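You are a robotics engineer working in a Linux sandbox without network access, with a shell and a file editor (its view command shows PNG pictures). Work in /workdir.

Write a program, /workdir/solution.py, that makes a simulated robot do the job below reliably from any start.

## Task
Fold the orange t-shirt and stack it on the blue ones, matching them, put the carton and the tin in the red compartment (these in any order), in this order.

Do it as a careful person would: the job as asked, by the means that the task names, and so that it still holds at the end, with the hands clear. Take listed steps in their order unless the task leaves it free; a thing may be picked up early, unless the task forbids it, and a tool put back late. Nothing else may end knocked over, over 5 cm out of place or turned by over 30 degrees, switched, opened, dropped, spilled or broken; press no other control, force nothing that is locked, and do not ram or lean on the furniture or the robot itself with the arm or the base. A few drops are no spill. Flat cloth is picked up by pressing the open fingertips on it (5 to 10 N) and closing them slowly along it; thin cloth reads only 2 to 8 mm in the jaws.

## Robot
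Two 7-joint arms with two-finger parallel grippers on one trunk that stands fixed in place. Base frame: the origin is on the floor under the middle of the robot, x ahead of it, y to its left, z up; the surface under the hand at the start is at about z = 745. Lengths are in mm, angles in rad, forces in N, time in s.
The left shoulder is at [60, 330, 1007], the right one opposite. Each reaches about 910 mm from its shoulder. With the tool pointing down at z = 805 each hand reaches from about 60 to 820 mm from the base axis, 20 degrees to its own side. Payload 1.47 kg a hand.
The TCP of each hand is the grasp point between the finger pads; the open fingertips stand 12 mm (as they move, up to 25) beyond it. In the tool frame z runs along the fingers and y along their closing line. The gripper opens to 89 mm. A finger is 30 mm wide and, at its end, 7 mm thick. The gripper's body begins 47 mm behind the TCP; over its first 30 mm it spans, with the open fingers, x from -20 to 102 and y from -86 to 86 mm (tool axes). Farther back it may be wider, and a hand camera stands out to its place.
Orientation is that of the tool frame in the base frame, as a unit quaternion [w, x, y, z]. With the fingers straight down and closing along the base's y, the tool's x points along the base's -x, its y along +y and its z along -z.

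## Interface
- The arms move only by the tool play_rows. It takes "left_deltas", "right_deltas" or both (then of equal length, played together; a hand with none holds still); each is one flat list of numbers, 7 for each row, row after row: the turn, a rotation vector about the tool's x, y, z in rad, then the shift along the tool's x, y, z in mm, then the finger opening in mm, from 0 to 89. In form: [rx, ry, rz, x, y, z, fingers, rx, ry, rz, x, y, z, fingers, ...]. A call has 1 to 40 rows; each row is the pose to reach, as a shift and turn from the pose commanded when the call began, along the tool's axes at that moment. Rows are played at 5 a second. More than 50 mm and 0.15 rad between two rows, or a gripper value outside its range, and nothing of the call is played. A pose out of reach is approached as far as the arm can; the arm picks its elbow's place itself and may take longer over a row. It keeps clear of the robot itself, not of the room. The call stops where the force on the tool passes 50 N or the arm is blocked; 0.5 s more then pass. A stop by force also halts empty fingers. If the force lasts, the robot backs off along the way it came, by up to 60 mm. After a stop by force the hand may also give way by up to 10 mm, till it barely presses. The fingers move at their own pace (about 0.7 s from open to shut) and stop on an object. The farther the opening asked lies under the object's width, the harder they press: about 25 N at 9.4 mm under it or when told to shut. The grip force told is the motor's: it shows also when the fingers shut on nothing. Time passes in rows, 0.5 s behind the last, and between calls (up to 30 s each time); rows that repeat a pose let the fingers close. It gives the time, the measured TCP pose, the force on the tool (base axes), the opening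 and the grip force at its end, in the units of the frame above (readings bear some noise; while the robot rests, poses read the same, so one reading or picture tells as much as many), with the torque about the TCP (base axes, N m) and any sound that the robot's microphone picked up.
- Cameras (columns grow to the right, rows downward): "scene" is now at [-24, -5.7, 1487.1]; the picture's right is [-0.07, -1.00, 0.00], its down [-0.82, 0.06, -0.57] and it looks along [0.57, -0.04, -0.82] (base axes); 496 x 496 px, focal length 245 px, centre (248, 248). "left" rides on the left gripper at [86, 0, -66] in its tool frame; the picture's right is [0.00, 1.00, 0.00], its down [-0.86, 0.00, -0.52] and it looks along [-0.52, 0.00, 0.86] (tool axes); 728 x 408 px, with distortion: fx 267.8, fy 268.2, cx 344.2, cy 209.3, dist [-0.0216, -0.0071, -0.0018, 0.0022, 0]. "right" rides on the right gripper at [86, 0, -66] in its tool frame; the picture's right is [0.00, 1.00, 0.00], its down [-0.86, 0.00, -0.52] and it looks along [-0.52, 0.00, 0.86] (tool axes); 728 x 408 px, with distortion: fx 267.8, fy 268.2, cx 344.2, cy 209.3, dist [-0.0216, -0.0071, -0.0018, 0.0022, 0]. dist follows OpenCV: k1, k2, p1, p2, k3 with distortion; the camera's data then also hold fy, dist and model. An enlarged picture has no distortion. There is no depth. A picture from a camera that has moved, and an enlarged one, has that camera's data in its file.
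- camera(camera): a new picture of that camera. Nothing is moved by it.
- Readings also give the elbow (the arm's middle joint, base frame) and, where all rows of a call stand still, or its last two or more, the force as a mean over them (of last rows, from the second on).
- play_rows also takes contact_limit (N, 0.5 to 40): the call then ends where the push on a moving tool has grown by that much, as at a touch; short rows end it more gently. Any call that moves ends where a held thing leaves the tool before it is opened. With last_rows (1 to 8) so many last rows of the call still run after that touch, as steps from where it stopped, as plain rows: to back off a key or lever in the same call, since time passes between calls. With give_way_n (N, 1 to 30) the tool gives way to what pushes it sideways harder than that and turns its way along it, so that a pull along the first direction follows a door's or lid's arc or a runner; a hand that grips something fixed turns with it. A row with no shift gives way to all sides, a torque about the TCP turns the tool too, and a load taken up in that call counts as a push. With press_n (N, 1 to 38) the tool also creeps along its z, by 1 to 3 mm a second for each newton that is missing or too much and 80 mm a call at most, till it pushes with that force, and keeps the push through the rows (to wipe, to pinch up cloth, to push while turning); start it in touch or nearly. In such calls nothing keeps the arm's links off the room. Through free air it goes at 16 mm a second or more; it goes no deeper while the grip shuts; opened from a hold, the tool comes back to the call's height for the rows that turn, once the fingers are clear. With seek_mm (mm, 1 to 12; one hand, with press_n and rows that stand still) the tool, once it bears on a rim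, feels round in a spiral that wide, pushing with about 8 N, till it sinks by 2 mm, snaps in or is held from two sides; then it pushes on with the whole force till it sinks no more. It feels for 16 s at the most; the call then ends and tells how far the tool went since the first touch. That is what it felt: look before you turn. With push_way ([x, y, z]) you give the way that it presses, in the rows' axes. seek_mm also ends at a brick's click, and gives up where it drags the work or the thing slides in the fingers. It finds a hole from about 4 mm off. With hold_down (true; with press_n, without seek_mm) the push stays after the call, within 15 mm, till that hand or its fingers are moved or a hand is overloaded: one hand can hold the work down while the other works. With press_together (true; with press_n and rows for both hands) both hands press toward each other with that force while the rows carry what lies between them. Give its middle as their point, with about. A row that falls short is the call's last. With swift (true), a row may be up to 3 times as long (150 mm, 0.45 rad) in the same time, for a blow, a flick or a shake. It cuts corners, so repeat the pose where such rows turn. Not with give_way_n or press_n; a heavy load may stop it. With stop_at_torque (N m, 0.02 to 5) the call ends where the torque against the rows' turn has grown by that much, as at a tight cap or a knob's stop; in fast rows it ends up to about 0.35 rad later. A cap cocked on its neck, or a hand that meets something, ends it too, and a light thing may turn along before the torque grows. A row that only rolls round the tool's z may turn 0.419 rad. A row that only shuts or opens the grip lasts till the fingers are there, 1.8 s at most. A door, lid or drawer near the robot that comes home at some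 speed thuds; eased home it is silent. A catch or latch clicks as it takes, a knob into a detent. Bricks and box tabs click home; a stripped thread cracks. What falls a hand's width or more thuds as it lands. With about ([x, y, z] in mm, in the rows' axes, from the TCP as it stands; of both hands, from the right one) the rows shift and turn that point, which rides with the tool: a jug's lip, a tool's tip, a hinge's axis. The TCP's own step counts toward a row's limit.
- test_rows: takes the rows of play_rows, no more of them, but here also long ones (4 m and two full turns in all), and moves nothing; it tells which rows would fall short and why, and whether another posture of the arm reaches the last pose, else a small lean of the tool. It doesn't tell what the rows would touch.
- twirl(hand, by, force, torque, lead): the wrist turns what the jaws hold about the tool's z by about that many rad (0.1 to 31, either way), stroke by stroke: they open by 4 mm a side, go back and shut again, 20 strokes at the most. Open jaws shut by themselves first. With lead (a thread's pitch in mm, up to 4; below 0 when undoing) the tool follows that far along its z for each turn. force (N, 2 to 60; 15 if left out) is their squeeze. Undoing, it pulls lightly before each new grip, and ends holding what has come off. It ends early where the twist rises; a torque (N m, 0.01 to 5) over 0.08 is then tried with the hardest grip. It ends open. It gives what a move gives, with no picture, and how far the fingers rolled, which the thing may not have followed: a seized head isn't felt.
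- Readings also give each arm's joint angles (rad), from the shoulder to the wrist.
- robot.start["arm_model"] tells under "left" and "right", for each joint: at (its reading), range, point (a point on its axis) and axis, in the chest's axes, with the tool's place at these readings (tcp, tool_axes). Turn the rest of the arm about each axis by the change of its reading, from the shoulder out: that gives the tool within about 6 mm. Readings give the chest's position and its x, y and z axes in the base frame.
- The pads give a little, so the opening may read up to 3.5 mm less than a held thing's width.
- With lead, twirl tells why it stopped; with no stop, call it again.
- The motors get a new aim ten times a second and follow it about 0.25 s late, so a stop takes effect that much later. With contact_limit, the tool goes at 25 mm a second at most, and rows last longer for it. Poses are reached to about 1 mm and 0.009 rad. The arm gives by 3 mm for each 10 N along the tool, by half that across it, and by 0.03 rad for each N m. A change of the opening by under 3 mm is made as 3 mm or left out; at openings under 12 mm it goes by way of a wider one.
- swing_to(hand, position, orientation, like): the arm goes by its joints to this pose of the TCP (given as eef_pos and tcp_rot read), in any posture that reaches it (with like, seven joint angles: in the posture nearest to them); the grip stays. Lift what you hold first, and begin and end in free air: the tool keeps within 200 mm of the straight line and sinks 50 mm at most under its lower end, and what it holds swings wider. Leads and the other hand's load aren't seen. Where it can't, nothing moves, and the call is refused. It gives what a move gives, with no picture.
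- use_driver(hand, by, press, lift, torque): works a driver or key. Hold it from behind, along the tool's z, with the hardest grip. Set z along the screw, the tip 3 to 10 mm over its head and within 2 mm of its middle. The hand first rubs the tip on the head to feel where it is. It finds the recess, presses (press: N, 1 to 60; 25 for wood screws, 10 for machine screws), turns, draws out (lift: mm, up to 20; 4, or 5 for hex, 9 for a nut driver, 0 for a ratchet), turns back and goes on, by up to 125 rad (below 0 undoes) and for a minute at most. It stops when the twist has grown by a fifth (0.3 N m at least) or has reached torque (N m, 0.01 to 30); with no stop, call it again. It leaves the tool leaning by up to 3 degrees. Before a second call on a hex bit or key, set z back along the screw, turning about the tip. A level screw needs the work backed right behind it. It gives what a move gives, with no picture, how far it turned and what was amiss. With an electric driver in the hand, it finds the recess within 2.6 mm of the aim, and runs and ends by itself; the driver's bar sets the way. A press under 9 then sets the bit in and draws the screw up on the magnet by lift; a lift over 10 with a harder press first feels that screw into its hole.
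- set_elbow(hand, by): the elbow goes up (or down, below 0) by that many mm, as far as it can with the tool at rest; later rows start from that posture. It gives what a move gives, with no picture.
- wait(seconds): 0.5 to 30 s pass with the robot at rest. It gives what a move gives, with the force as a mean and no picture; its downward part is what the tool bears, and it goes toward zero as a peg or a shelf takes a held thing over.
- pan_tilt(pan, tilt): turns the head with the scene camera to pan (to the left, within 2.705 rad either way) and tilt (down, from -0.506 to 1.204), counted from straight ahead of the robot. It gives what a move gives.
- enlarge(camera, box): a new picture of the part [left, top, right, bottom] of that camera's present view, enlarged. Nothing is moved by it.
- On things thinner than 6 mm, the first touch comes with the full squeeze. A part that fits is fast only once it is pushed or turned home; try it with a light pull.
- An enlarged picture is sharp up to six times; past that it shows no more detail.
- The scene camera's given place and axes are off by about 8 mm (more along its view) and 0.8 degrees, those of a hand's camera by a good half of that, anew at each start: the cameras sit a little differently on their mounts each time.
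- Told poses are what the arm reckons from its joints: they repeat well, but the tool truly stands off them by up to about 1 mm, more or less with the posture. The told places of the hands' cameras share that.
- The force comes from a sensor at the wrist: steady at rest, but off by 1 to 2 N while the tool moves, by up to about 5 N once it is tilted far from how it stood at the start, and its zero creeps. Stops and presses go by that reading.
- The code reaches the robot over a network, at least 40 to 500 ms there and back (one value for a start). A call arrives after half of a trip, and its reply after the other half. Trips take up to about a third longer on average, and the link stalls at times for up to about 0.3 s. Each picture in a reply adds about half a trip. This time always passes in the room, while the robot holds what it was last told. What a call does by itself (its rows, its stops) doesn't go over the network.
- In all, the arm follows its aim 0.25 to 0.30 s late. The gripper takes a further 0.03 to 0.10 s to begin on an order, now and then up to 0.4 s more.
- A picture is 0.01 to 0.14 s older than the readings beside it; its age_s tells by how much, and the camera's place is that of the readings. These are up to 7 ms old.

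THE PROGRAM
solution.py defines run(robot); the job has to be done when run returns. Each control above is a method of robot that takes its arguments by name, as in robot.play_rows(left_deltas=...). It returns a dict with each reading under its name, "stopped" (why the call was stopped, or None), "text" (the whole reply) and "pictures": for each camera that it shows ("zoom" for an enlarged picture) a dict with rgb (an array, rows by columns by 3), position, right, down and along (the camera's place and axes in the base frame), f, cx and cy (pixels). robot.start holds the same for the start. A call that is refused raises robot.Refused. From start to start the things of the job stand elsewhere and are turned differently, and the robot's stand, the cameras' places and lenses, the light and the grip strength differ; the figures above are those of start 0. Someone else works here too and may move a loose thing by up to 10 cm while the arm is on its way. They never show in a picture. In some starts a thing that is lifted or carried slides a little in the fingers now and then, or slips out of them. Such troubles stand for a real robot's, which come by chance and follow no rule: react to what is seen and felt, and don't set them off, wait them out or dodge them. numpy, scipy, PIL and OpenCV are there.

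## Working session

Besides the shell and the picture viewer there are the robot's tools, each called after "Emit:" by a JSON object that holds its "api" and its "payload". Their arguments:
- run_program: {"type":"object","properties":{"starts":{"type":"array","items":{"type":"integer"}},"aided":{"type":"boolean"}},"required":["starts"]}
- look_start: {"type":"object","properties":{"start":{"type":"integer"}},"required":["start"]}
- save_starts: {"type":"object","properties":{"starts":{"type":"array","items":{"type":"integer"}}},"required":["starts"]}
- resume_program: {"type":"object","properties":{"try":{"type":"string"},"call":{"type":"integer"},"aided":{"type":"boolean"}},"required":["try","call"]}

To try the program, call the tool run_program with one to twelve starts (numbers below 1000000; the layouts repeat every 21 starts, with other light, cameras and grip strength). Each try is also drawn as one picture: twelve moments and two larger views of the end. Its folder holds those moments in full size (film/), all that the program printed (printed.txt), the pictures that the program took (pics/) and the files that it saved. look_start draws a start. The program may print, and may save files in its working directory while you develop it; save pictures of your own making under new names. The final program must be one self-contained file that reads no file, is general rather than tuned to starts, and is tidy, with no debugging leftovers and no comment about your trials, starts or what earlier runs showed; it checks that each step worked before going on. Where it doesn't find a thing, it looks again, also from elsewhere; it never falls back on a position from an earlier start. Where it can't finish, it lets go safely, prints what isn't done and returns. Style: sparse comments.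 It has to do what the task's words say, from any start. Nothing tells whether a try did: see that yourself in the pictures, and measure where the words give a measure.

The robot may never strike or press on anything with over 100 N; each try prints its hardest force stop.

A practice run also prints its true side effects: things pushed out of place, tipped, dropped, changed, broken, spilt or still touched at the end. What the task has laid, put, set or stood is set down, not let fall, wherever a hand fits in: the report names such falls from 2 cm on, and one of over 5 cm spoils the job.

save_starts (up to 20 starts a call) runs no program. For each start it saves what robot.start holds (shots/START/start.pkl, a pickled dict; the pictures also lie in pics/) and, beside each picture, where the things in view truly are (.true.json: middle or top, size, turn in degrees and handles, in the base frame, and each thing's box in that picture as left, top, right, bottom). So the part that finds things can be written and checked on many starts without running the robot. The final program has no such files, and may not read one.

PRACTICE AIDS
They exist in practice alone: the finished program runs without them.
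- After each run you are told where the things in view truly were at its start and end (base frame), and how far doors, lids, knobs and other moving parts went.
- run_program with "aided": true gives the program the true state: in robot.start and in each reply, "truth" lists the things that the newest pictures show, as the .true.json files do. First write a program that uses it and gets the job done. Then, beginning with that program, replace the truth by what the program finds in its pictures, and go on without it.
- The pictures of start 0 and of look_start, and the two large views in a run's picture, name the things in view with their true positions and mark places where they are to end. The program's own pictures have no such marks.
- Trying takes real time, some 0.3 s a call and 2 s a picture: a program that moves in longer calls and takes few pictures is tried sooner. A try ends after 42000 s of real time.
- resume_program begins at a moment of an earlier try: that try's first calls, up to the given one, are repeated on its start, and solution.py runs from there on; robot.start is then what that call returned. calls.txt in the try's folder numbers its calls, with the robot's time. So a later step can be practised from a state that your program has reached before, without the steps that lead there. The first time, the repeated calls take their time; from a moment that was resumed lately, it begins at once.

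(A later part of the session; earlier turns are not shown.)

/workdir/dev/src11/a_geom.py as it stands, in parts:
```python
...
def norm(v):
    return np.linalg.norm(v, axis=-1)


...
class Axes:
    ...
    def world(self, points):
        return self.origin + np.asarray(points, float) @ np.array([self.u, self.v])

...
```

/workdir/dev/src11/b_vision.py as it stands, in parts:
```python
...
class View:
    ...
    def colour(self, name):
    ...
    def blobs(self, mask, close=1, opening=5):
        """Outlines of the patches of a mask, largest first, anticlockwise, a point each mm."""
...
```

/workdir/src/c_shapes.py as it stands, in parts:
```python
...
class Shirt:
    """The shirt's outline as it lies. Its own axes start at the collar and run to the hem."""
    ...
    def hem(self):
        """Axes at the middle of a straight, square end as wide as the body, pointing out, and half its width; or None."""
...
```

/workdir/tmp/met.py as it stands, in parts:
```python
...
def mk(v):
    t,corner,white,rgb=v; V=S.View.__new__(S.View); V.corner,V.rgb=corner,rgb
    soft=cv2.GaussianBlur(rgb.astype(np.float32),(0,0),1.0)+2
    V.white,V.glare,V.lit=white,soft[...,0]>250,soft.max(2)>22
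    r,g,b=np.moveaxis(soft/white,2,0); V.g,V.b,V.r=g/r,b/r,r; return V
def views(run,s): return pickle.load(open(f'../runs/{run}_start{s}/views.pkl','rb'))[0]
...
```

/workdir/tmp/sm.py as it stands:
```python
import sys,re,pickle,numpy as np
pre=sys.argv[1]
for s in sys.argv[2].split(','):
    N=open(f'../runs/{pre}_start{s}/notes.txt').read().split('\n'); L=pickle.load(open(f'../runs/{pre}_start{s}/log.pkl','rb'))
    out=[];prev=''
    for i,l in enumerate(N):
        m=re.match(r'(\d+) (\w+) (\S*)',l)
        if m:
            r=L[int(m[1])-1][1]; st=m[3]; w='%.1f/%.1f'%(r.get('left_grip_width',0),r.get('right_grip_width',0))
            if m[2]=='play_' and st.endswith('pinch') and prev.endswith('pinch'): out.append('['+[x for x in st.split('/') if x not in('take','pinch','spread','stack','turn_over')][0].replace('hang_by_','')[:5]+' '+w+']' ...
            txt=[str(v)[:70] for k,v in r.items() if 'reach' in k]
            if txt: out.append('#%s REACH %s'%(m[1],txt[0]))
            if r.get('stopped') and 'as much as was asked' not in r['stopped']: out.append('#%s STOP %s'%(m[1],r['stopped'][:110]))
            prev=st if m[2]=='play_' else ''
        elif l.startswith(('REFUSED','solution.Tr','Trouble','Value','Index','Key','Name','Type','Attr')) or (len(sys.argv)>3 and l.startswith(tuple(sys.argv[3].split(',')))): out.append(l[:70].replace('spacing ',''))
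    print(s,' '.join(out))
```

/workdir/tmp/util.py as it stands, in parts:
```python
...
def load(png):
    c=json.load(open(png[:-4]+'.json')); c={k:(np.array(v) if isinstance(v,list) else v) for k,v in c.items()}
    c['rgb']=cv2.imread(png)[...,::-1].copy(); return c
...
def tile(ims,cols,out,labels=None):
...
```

View /workdir/tmp/o1.png

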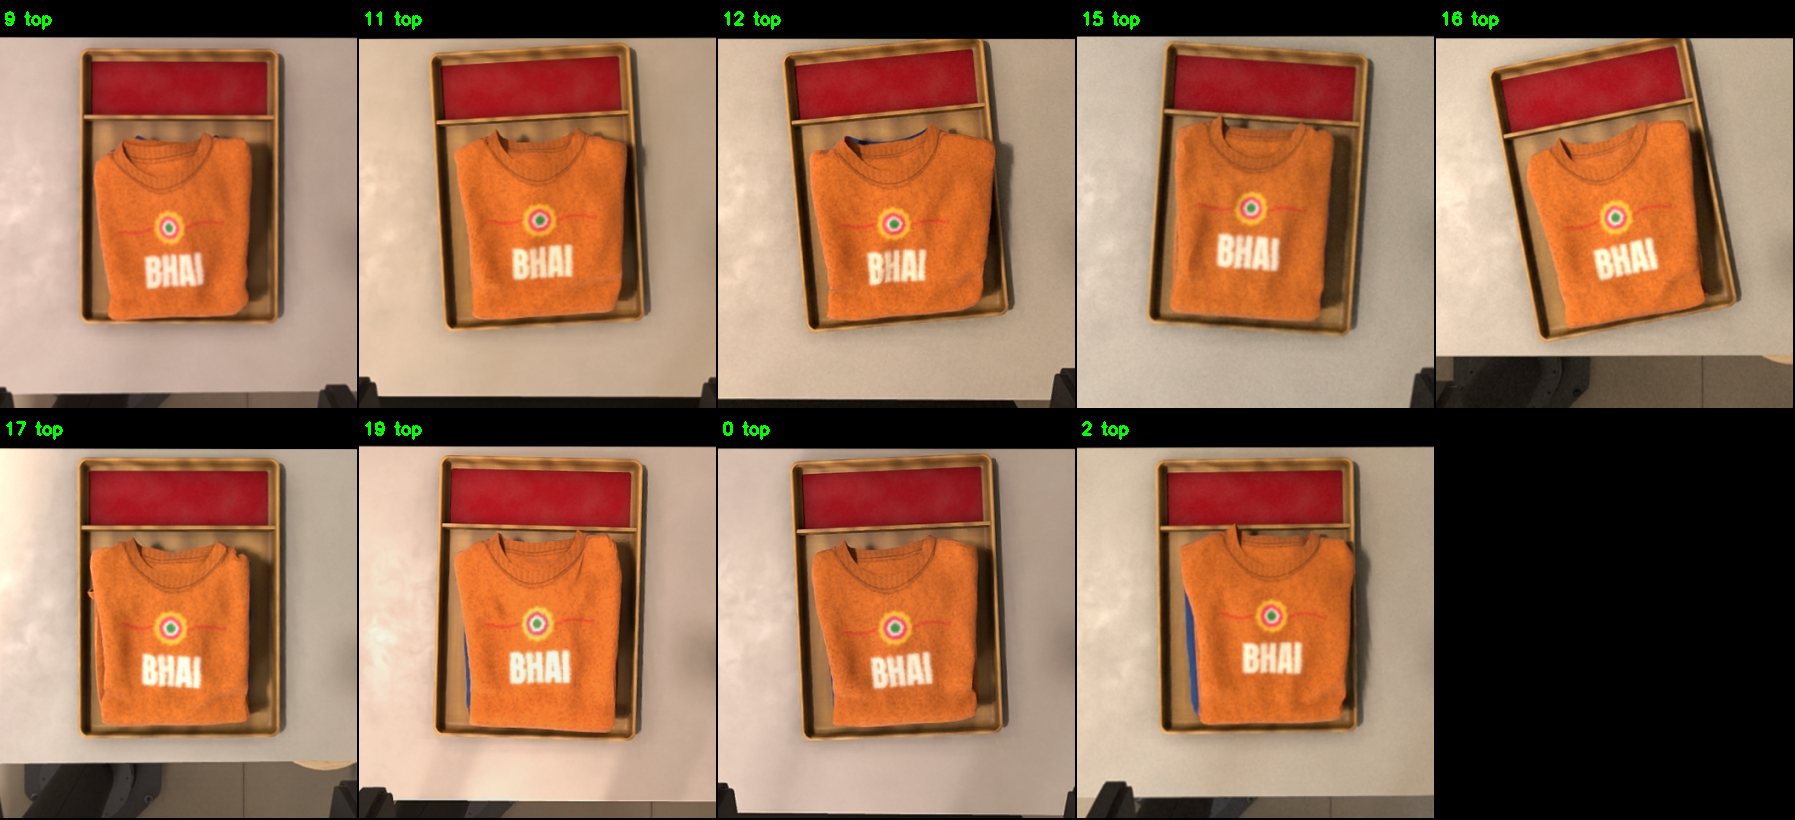

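View /workdir/tmp/o2.png

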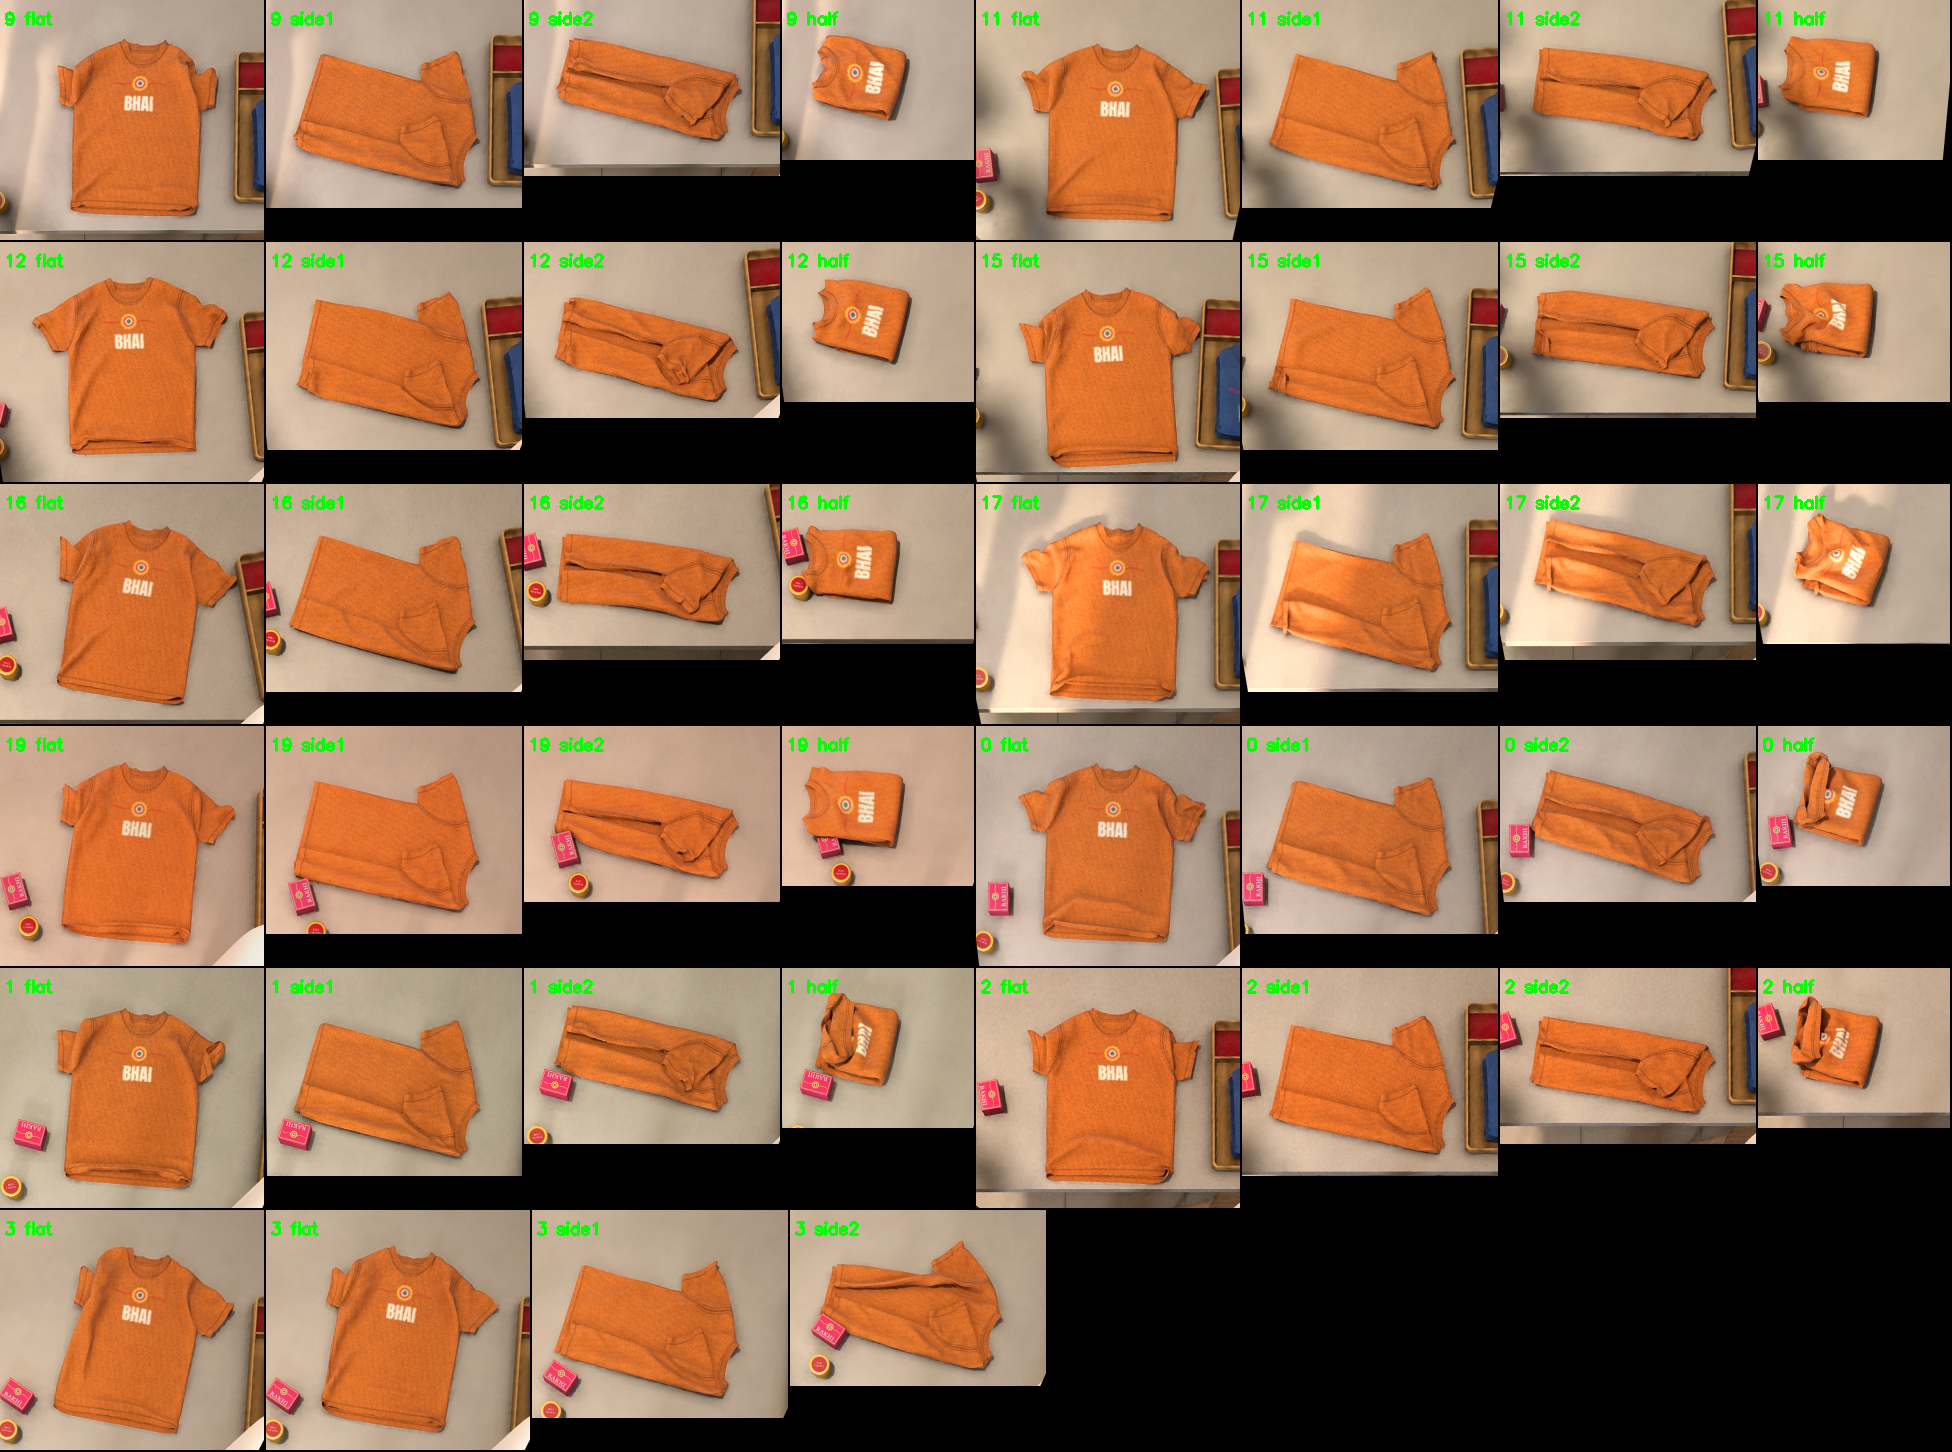

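```bash
cd /workdir/tmp; python sm.py 014 25,26,27,28,29,30,31,32,33,34,35,36 TROUBLE | sed -E 's/\[[a-z_]+ ([0-9.]+\/[3-5][0-9]\.[0-9]|[3-5][0-9]\.[0-9]\/[0-9.]+)\] //g' | cut -c1-640; grep -A30 Traceback ../runs/013_start12/notes.txt | tail -8 | cut -c1-200; grep -B3 -A1 REFUSED ../runs/013_start0/notes.txt | cut -c1-230; cat > vb.py <<'EOF'
import sys,pickle,numpy as np,cv2
from met import *
from util import *
pre,tags,starts,cols,sc=sys.argv[1],sys.argv[2].split(','),sys.argv[3].split(','),int(sys.argv[4]),float(sys.argv[5])
out=sys.argv[6] if len(sys.argv)>6 else 'o.png'; skip=int(sys.argv[7]) if len(sys.argv)>7 else 0
ims=[];lab=[]
for s in starts:
    for v in [v for v in views(pre,s) if v[0] in tags][skip:]:
        V=mk(v); L=V.blobs(V.colour('orange'))
        if not L: continue
        sh=S.Shirt(V,L[0]); im=np.clip(v[3]*(175/v[2].mean()),0,255).astype(np.uint8); h=sh.hem()
        if h:
            for u in(1,-1): cv2.circle(im,tuple((V.corner-h[0].world((u*h[1],0)))[::-1].astype(int).tolist()),10,(0,0,255),-1)
        c=(V.corner-(sh.line.min(0)+sh.line.max(0))/2).astype(int); im=np.pad(im,((300,300),(300,300),(0,0)))[c[0]+50:c[0]+550,c[1]+30:c[1]+570]
        ims.append(cv2.resize(im,None,fx=sc,fy=sc,interpolation=cv2.INTER_AREA)); lab.append(f'{s} {v[0][:5]}')
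tile(ims,cols,out,lab)
EOF
python vb.py 014 laid,flat,shaken,side1,side2,half 25,26,27,28,29,30,31 10 0.35 o1.png; python vb.py 014 laid,flat,shaken,side2,half,top 32,33,34,35,36 10 0.35 o2.png 2; python vb.py 013 dragged,laid 13,9,12,3 5 0.5 o3.png
```

```text
25 [drag_ 3.2/0.0] [tips 4.0/4.8] [hem 2.8/2.4] [hem 2.8/4.0] [tips 4.0/3.2] [tips 4.0/4.0] TROUBLE the hands would meet
26 [drag_ 4.4/0.0] [tips 3.6/4.4] [hem 7.1/2.7] [tips 3.6/4.8] [tips 3.6/2.3] [tips 3.1/3.6] [tips 4.4/3.6] TROUBLE the t-shirt does not lie flat
27 [drag_ 5.9/0.0] [tips 3.8/8.0] [tips 5.6/8.4] [hem 4.9/4.9]
28 [drag_ 2.9/0.0] [tips 3.2/4.8] [hem 6.7/2.6] [hem 6.7/3.8] [tips 3.8/3.2] [hem 2.9/6.7]
29 [drag_ 2.5/0.0] [tips 3.6/6.4] [hem 5.6/6.7] [first 3.9/3.9] TROUBLE the first side is not folded neatly REFUSED swing_to it found no way there; nothing moved [tips 3.9/3.9] #85 REACH row 5 (row 5: the arm would meet the other arm; short by 31.0 mm and 0 TROUBLE the hands would meet
30 [drag_ 3.1/0.0] [tips 3.5/8.0] [hem 2.4/7.3] [hem 3.8/7.3] [tips 3.8/4.5] [hem 2.1/7.7] [hem 3.5/7.7] [tips 8.0/4.5] [hem 2.1/2.8] [hem 3.5/2.8] [tips 4.9/3.5] [hem 6.6/6.3] [first 3.5/3.8] TROUBLE the first side is not folded neatly [tips 3.8/4.5] [tips 6.3/3.5] [hem 3.5/3.1] [tips 7.7/7.3] [hem 6.6/2.4] [hem 6.6/3.5] [tips 4.5/8.0] [hem 6.3/6.6] TROUBLE the t-shirt does not lie flat
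31 [drag_ 4.0/0.0] [tips 4.0/4.0] [hem 2.8/2.8] [first 3.6/4.4] TROUBLE forced [tips 2.8/2.0] [tips 4.0/7.6] [hem 2.4/6.4] [hem 4.0/6.4]
32 REFUSED swing_to it found no way there; nothing moved #1 REACH row 22 (row 22: the arm would meet the other arm; short by 15.0 mm and [drag_ 4.7/0.0] [tips 4.0/6.5] [tips 3.2/3.6] [hem 3.2/8.3] [first 3.6/4.3] [secon 4.0/1.4] TROUBLE forced [tips 7.9/2.9] [tips 4.7/4.0] [tips 4.0/4.3] [hem 3.6/2.9]
33 [drag_ 3.3/0.0] [tips 5.1/4.5] [hem 7.2/6.9] [first 3.3/3.6] [secon 5.1/1.5] TROUBLE forced [tips 4.5/4.5] [hem 2.7/2.7] [tips 7.2/3.9] [hem 4.8/2.4] [hem 4.8/3.9] [tips 6.9/3.6] [hem 2.4/5.7] [hem 4.8/5.1]
34 [drag_ 3.6/0.0] [tips 4.0/8.1] [hem 7.2/7.2] [first 3.6/4.0] [secon 2.3/2.0] #78 REACH row 4 (row 4: the arm would meet the robot's body; short by 8.0 mm and [fold_ 4.4/3.6] TROUBLE forced [tips 5.2/4.0] [tips 3.6/3.2] [tips 5.6/4.4] [hem 1.6/3.6] [hem 3.6/3.6] [tips 8.5/6.8] [hem 5.6/4.8] TROUBLE the t-shirt does not lie flat
35 [drag_ 3.6/0.0] [tips 3.6/4.4] [hem 6.8/4.8] [first 3.6/3.6] [secon 2.4/2.0] [fold_ 4.0/4.0] TROUBLE forced [tips 8.4/8.4] [tips 8.4/3.2] [hem 2.0/4.8] [hem 3.6/4.8] [tips 4.8/3.6] [hem 2.8/2.8] [tips 3.6/3.6] [hem 2.4/6.8] [hem 4.8/6.8]
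36 REFUSED swing_to it found no way there; nothing moved #1 REACH row 23 (row 23: the arm would meet the other arm; short by 9.0 mm and  [drag_ 3.1/0.0] [tips 3.6/8.8] [hem 2.3/2.9] [hem 3.9/2.9] [first 3.9/4.7] [secon 2.1/2.1] [fold_ 3.6/4.4] TROUBLE the half is not folded neatly [tips 2.1/3.9] [hem 2.9/2.3] [hem 2.9/2.3] [hem 2.9/3.6] [tips 3.9/7.3] [tips 7.5/2.9] TROUBLE the t-shirt does not lie flat
  File "solution.py", line 1102, in do
    self.put_away("carton", 50)
    ~~~~~~~~~~~~~^^^^^^^^^^^^^^
  File "solution.py", line 1076, in put_away
    raise Trouble("the %s is not in the red compartment" % name)
<run_path>.Trouble: the carton is not in the red compartment

fix [ 4.003e+00 -4.735e+00 -7.586e+00 -1.000e-03 -7.000e-03  3.000e-03] tray (array([ 451.18074574, -474.50880874]), array([0.99589637, 0.09050094])) pile (array([ 433.55725098, -286.51791382]), array
133 swing put_away/over_tray/look_down/swing  t 292.9 real 4004 ('l', [540, 560, 1010], [0.2, -0.3, 0.0], 40.0) ('r', [350, -531, 1139], [0.0, 0.1, 0.3], 88.8)   
134 play_ put_away/over_tray/look_down  t 295.1 real 4009 ('l', [540, 560, 1010], [0.1, -0.2, 0.1], 40.0) ('r', [350, -531, 1139], [-0.3, 0.2, 0.3], 88.8)   
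135 enlar put_away/over_tray/look_down/glance/enlarge  t 295.1 real 4010 ('l', [540, 560, 1010], [0.1, -0.2, 0.1], 40.0) ('r', [350, -531, 1139], [-0.3, 0.2, 0.3], 88.8)   
REFUSED swing_to it found no way there; nothing moved
136 play_ put_away/shift/home_in/look_down/swing  t 301.1 real 4025 ('l', [540, 560, 1010], [0.2, -0.2, -0.2], 40.0) ('r', [218, 190, 942], [-0.3, -0.1, 0.4], 88.8) ['rightrow 19 (row 19: the arm would meet the other arm; short by
```

View /workdir/tmp/o1.png

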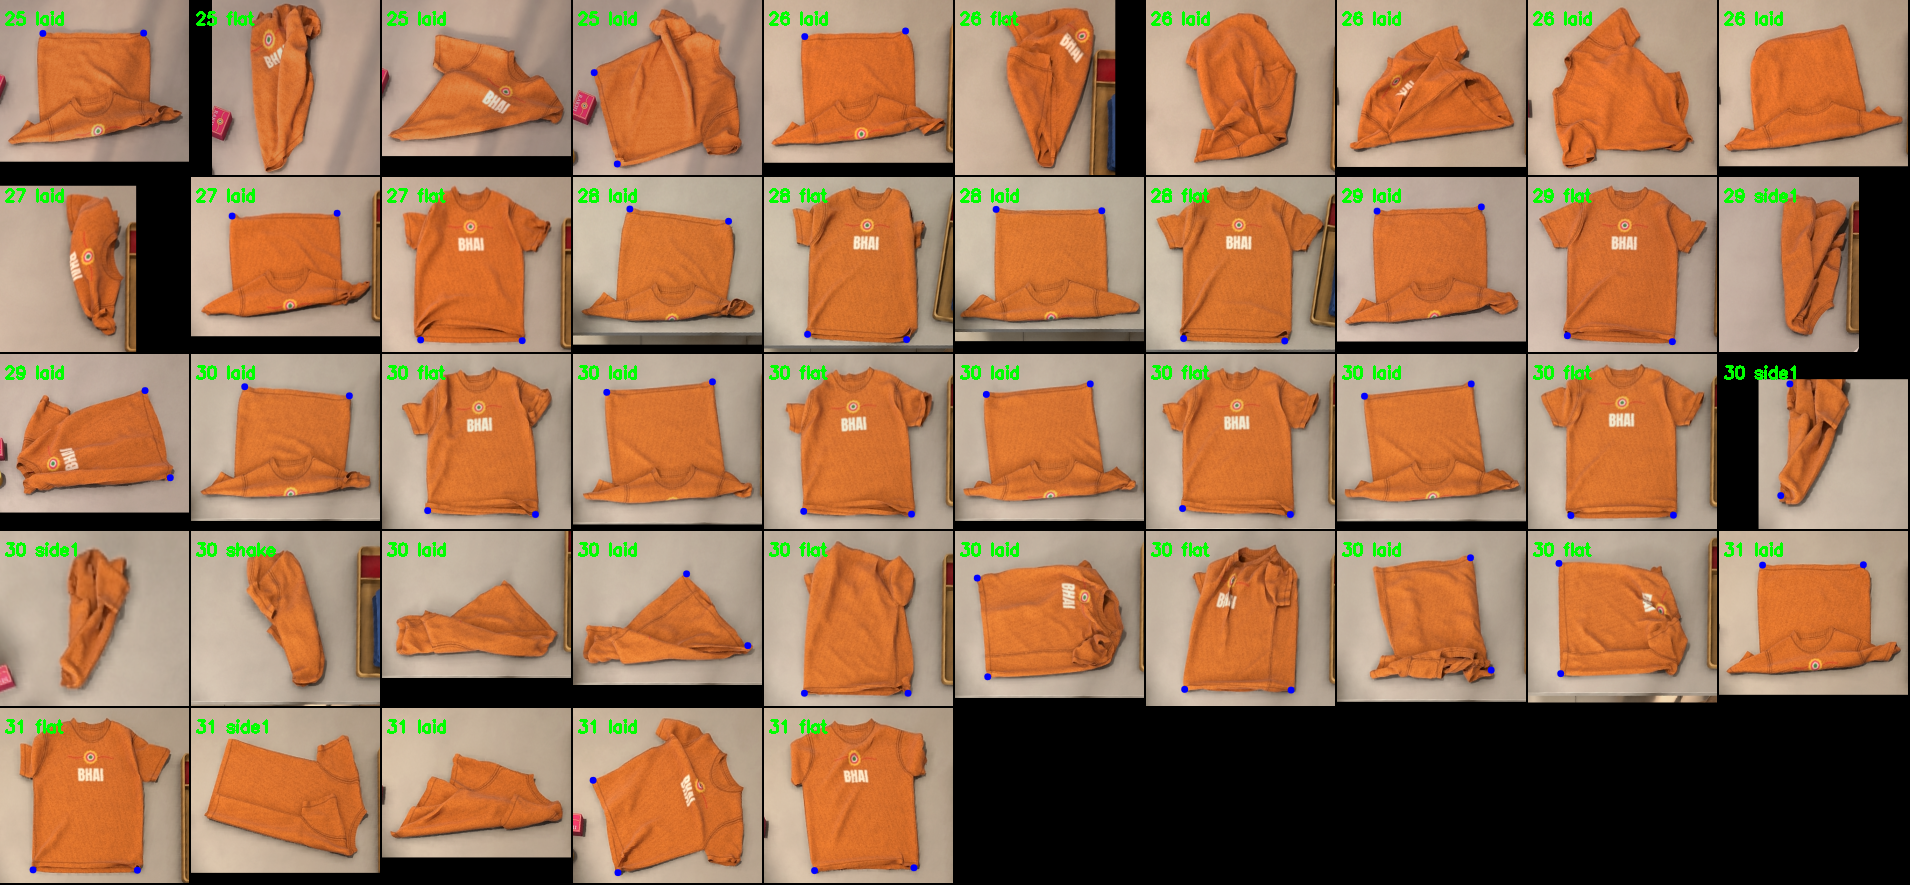

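View /workdir/tmp/o2.png

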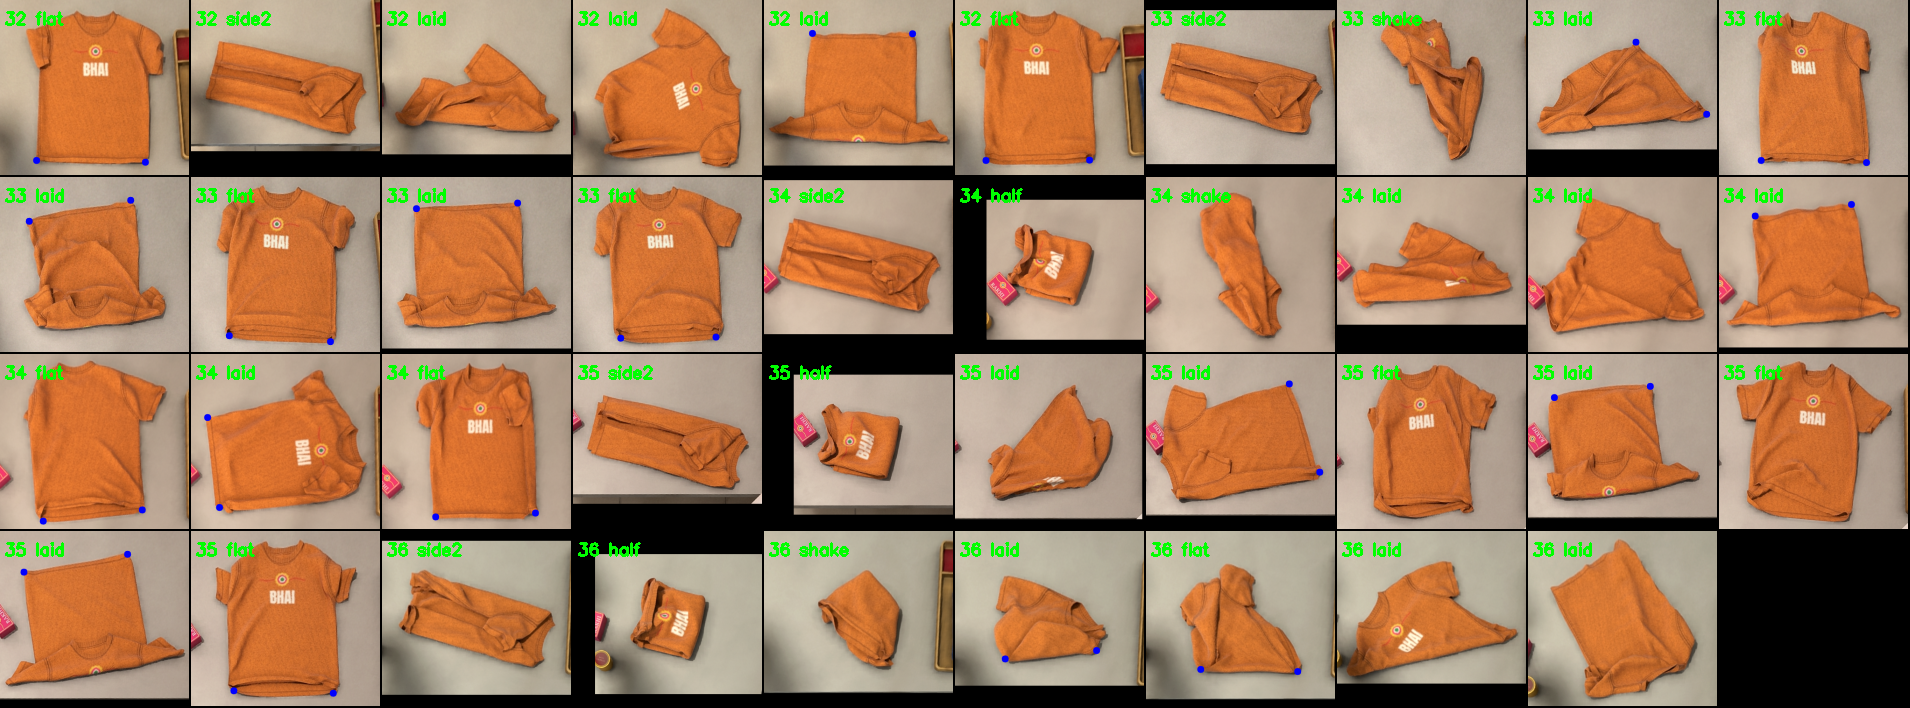

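View /workdir/tmp/o3.png

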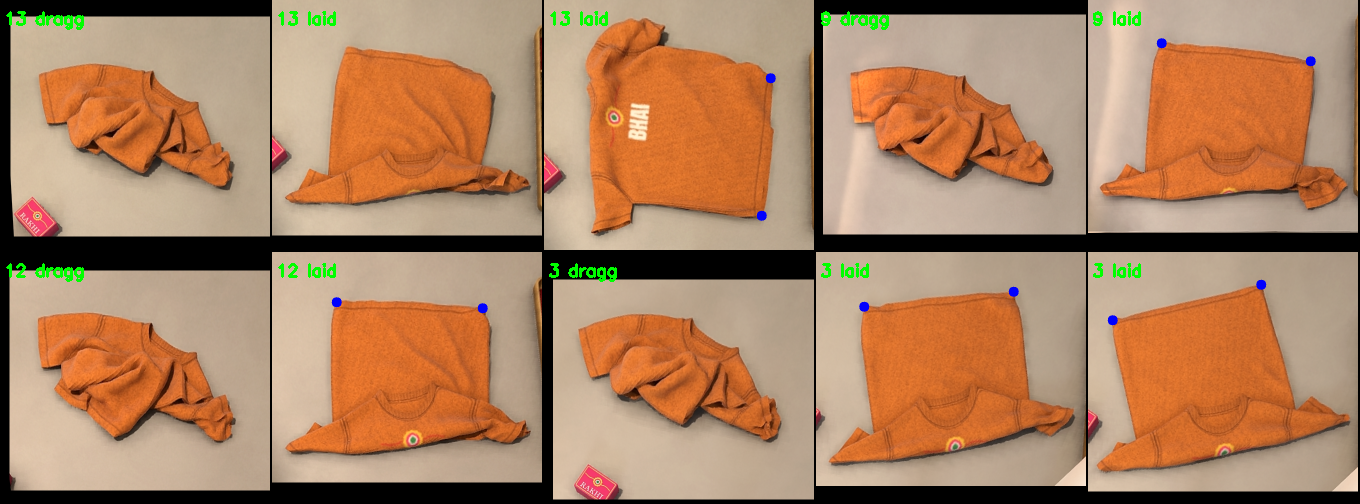

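```bash
cd /workdir/tmp; for s in 013_start3 014_start30 014_start33 014_start34 014_start35 014_start27 014_start31; do echo $s $(grep "^flat" ../runs/$s/notes.txt | cut -c6- | tr -d '.[]' | sed 's/True//' | tr -s ' ' | tr '\n' '|'); done; cat > hp.py <<'EOF'
import pickle,re,numpy as np,glob,sys
for run in sys.argv[1:]:
  for d in sorted(glob.glob(f'../runs/{run}_start*')):
    N=open(d+'/notes.txt').read().split('\n'); L=pickle.load(open(d+'/log.pkl','rb')); tr=None; o=[]; st=0
    for l in N:
        m=re.match(r'(\d+) (\w+) (\S*)',l)
        if l.startswith('flat') and o and st: o.append('=>'+''.join(l.split('[')[2].split(']')[0].split('.'))+';'); st=0
        if not m: continue
        t,r=L[int(m[1])-1]
        if t=='laid':
            c=[x for x in r['truth'] if 'orange' in x['name']]; tr=np.array(c[0]['own_corners'])[:2,:2] if c else None; st=0
        if m[2]=='play_' and re.search('hang_by_(hem|end)/take/pinch',m[3]) and tr is not None and min(r['left_grip_width'],r['right_grip_width'])<15 and not st and np.linalg.norm(tr[0]-tr[1])>280:
            e=(tr[0]-tr[1])/np.linalg.norm(tr[0]-tr[1]); n=np.array([e[1],-e[0]]); n*=np.sign(n[0]); st=1
            if n[0]<.8: continue
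            o+=['%s%.0f:%.1f'%(h[0],(np.array(r[h+'_eef_pos'][:2])-tr[0])@n+15.5,r[h+'_grip_width']) for h in('left','right')]
    print(d[8:].replace('_start',' '),*o,end='  | ')
  print()
EOF
python hp.py 011 013 014; grep -n "put_away" ../runs/013_start12/notes.txt | sed -n '38,62p' | sed -E 's/ real [0-9]+//; s/put_away\///' | cut -c1-215
```

```text
013_start3 42 143 -143 359 464 106 210 0023| 42 145 -145 433 431 154 157 0014|
014_start30 31 156 -156 418 395 148 165 0017| 21 155 -155 419 399 153 162 0014| 27 155 -155 413 400 153 163 0013| 16 149 -149 426 429 153 161 0012|False 42 146 -146 377 430 132 175 0031| 55 152 -152 397 369 130 182 0029| 48 159 -159 282 344 -121 185 0059|
014_start33 24 148 -148 426 432 153 158 0023| 42 148 -148 384 439 117 195 0017| 39 141 -141 381 459 111 242 0026| 37 142 -142 436 415 148 161 0023|
014_start34 25 148 -148 420 429 156 160 0014|False 37 144 -144 438 435 152 159 0026| 25 143 -143 420 432 140 160 0016|
014_start35 23 135 -135 429 435 145 161 0025| 43 126 -126 406 300 14 186 0083| 50 127 -127 461 337 94 275 0057| 35 146 -146 434 422 154 159 002|
014_start27 39 146 -146 436 431 150 164 0021|
014_start31 25 151 -151 425 435 154 162 0014| 09 146 -146 432 419 153 160 0017|
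011 0 l3:8.4 r8:4.0 =>383 408; l46:3.6 r86:4.0 =>368 396; l19:5.2 r121:7.6 =>426 438;  | 011 1 l2:3.7 r16:3.9 =>408 411; l39:2.3 r75:2.3 =>359 311; l135:1.6 r104:2.3 =>371 299; l73:3.2 r121:0.0 =>412 396;  | 011 10 l5:5.8 r6:8.0 =>447 445; l165:1.6 r123:7.0  | 011 14 l6:7.7 r6:4.5 =>416 434; l-97:0.0 r-97:2.4  | 011 18 l3:8.1 r5:7.5 =>426 430; l-300:2.7 r-170:3.3 =>418 421; l81:3.9 r108:2.7 =>350 433; l96:2.4 r6:3.6 =>410 396; l96:2.4 r54:6.9 =>443 310;  | 011 2 l5:6.4 r12:2.9 =>427 432; l68:2.0 r76:6.4  | 011 3 l5:3.1 r3:2.9 =>431 432;  | 011 4 l1:3.6 r3:5.2 =>385 396;  | 011 5 l2:4.8 r4:6.4 =>413 416; l-288:6.4 r-164:2.0 =>433 419; l93:3.2 r140:3.6 =>386 433; l101:2.4 r22:3.6 =>427 308; l129:6.0 r70:2.4 =>420 342;  | 011 6 l5:3.2 r6:8.4 =>430 430;  | 011 7 l6:3.7 r14:8.2 =>431 427;  | 011 8 l5:8.0 r-1:3.6 =>427 429; l-264:2.1 r-125:7.6 =>411 431; l130:2.9 r135:4.0 =>404 430; l46:3.2 r113:8.7 =>404 361; l34:3.2 r112:3.6 =>389 336;  | 
013 0 l6:8.4 r14:4.4 =>428 434;  | 013 1 l10:2.8 r5:8.1 =>422 432;  | 013 11 l7:6.0 r11:2.4 =>428 431;  | 013 12 l9:2.9 r20:2.9 =>434 432;  | 013 13  | 013 15 l8:2.3 r19:2.3 =>435 427;  | 013 16 l6:6.5 r4:7.5 =>427 429;  | 013 17 l11:6.8 r17:2.4 =>423 436;  | 013 19 l4:6.8 r10:2.9 =>428 423;  | 013 2 l8:7.5 r6:3.5 =>422 430;  | 013 3 l5:3.1 r6:6.0 =>359 464; l6:6.7 r8:6.5 =>433 431;  | 013 9 l7:2.9 r8:8.3 =>422 435;  | 
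014 25 l11:2.8 r21:2.4 =>364 365;  | 014 26 l10:7.1 r26:2.7 =>440 434;  | 014 27 l6:4.9 r6:4.9 =>436 431;  | 014 28 l10:6.7 r21:2.6 =>422 433; l14:2.9 r20:6.7 =>435 437;  | 014 29 l8:5.6 r15:6.7 =>433 432;  | 014 30 l6:2.4 r8:7.3 =>418 395; l13:2.1 r9:7.7 =>419 399; l15:2.1 r13:2.8 =>413 400; l4:6.6 r14:6.3 =>426 429;  | 014 31 l7:2.8 r19:2.8 =>425 435;  | 014 32 l3:3.6 r12:2.9 =>424 423;  | 014 33 l7:7.2 r14:6.9 =>426 432; l9:4.8 r15:2.4 =>381 459;  | 014 34 l6:7.2 r6:7.2 =>420 429;  | 014 35 l8:6.8 r31:4.8 =>429 435; l44:2.8 r25:2.8 =>461 337; l6:2.4 r22:6.8 =>434 422;  | 014 36 l7:2.3 r27:2.9 =>411 406;  | 
197:176 play_ in_compartment/over_tray/look_down  t 415.6 ('l', [540, 560, 1010], [-0.9, 0.3, 0.2], 66.0) ('r', [369, -476, 1139], [0.5, 0.0, 0.0], 88.8)   
198:177 enlar in_compartment/over_tray/look_down/glance/enlarge  t 415.6 ('l', [540, 560, 1010], [-0.9, 0.3, 0.2], 66.0) ('r', [369, -476, 1139], [0.5, 0.0, 0.0], 88.8)   
199:178 swing in_compartment/look_down/swing  t 418.4 ('l', [540, 560, 1010], [-0.9, 0.2, 0.2], 66.0) ('r', [522, -463, 1029], [0.7, -0.3, -0.1], 88.8)   
200:179 play_ in_compartment/look_down  t 420.9 ('l', [540, 560, 1010], [-0.9, 0.3, 0.4], 66.0) ('r', [522, -462, 1029], [0.5, -0.3, 0.0], 88.8)   
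201:180 enlar in_compartment/look_down/glance/enlarge in t 420.9 ('l', [540, 560, 1010], [-0.9, 0.3, 0.4], 66.0) ('r', [522, -462, 1029], [0.5, -0.3, 0.0], 88.8)   
203:181 swing locate/see_things/look/park/swing  t 422.9 ('l', [540, 560, 1010], [-0.9, 0.4, 0.4], 66.0) ('r', [540, -536, 1010], [0.5, 0.0, -0.1], 88.8)   
204:182 enlar locate/see_things/look/enlarge small t 422.9 ('l', [540, 560, 1010], [-0.9, 0.4, 0.4], 66.0) ('r', [540, -536, 1010], [0.5, 0.0, -0.1], 88.8)   
205:183 swing shift/home_in/look_down/swing  t 426.0 ('l', [302, 280, 939], [-1.1, 0.1, 0.6], 66.0) ('r', [540, -535, 1010], [0.5, 0.1, -0.3], 88.8)   
206:184 play_ shift/home_in/look_down  t 427.8 ('l', [302, 280, 939], [-1.1, 0.3, 0.5], 88.8) ('r', [540, -536, 1010], [0.6, 0.1, -0.1], 88.8)   
207:185 enlar shift/home_in/look_down/glance/enlarge carton t 427.8 ('l', [302, 280, 939], [-1.1, 0.3, 0.5], 88.8) ('r', [540, -536, 1010], [0.6, 0.1, -0.1], 88.8)   
208:186 swing locate/see_things/look/park/swing  t 430.8 ('l', [540, 560, 1010], [-1.4, 0.1, 0.1], 88.8) ('r', [540, -535, 1010], [0.7, 0.1, -0.2], 88.8)   
209:187 enlar locate/see_things/look/enlarge small t 430.8 ('l', [540, 560, 1010], [-1.4, 0.1, 0.1], 88.8) ('r', [540, -535, 1010], [0.7, 0.1, -0.2], 88.8)   
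210:188 swing shift/home_in/look_down/swing  t 433.9 ('l', [303, 280, 938], [-1.0, 0.3, 0.2], 88.8) ('r', [540, -535, 1010], [0.1, -0.1, -0.5], 88.8)   
211:189 play_ shift/home_in/look_down  t 435.5 ('l', [302, 280, 939], [-0.8, 0.2, 0.1], 88.8) ('r', [540, -535, 1010], [0.2, 0.0, -0.3], 88.8)   
212:190 enlar shift/home_in/look_down/glance/enlarge carton t 435.5 ('l', [302, 280, 939], [-0.8, 0.2, 0.1], 88.8) ('r', [540, -535, 1010], [0.2, 0.0, -0.3], 88.8)   
213:191 swing locate/see_things/look/park/swing  t 438.6 ('l', [540, 560, 1010], [-1.0, 0.0, 0.5], 88.8) ('r', [540, -535, 1010], [0.5, -0.1, -0.6], 88.8)   
214:192 enlar locate/see_things/look/enlarge small t 438.6 ('l', [540, 560, 1010], [-1.0, 0.0, 0.5], 88.8) ('r', [540, -535, 1010], [0.5, -0.1, -0.6], 88.8)   
215:193 swing shift/home_in/look_down/swing  t 441.7 ('l', [303, 280, 939], [-1.4, 0.5, 0.7], 88.8) ('r', [540, -535, 1010], [0.3, 0.2, -0.6], 88.8)   
216:194 play_ shift/home_in/look_down  t 443.3 ('l', [303, 280, 939], [-1.3, 0.2, 0.6], 88.8) ('r', [540, -535, 1010], [0.2, 0.3, -0.5], 88.8)   
217:195 enlar shift/home_in/look_down/glance/enlarge carton t 443.3 ('l', [303, 280, 939], [-1.3, 0.2, 0.6], 88.8) ('r', [540, -535, 1010], [0.2, 0.3, -0.5], 88.8)   
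218:196 swing locate/see_things/look/park/swing  t 446.3 ('l', [540, 560, 1010], [-1.1, 0.6, 0.4], 88.8) ('r', [540, -535, 1010], [0.4, 0.1, -0.4], 88.8)   
219:197 enlar locate/see_things/look/enlarge small t 446.3 ('l', [540, 560, 1010], [-1.1, 0.6, 0.4], 88.8) ('r', [540, -535, 1010], [0.4, 0.1, -0.4], 88.8)   
220:198 swing shift/home_in/look_down/swing  t 449.4 ('l', [302, 280, 939], [-0.9, 0.2, 0.7], 88.8) ('r', [540, -535, 1010], [0.4, -0.1, -0.8], 88.8)   
221:199 play_ shift/home_in/look_down  t 451.0 ('l', [303, 280, 939], [-0.9, 0.3, 0.6], 88.8) ('r', [540, -535, 1010], [0.4, -0.1, -0.6], 88.8)   
222:200 enlar shift/home_in/look_down/glance/enlarge carton t 451.0 ('l', [303, 280, 939], [-0.9, 0.3, 0.6], 88.8) ('r', [540, -535, 1010], [0.4, -0.1, -0.6], 88.8)   
```

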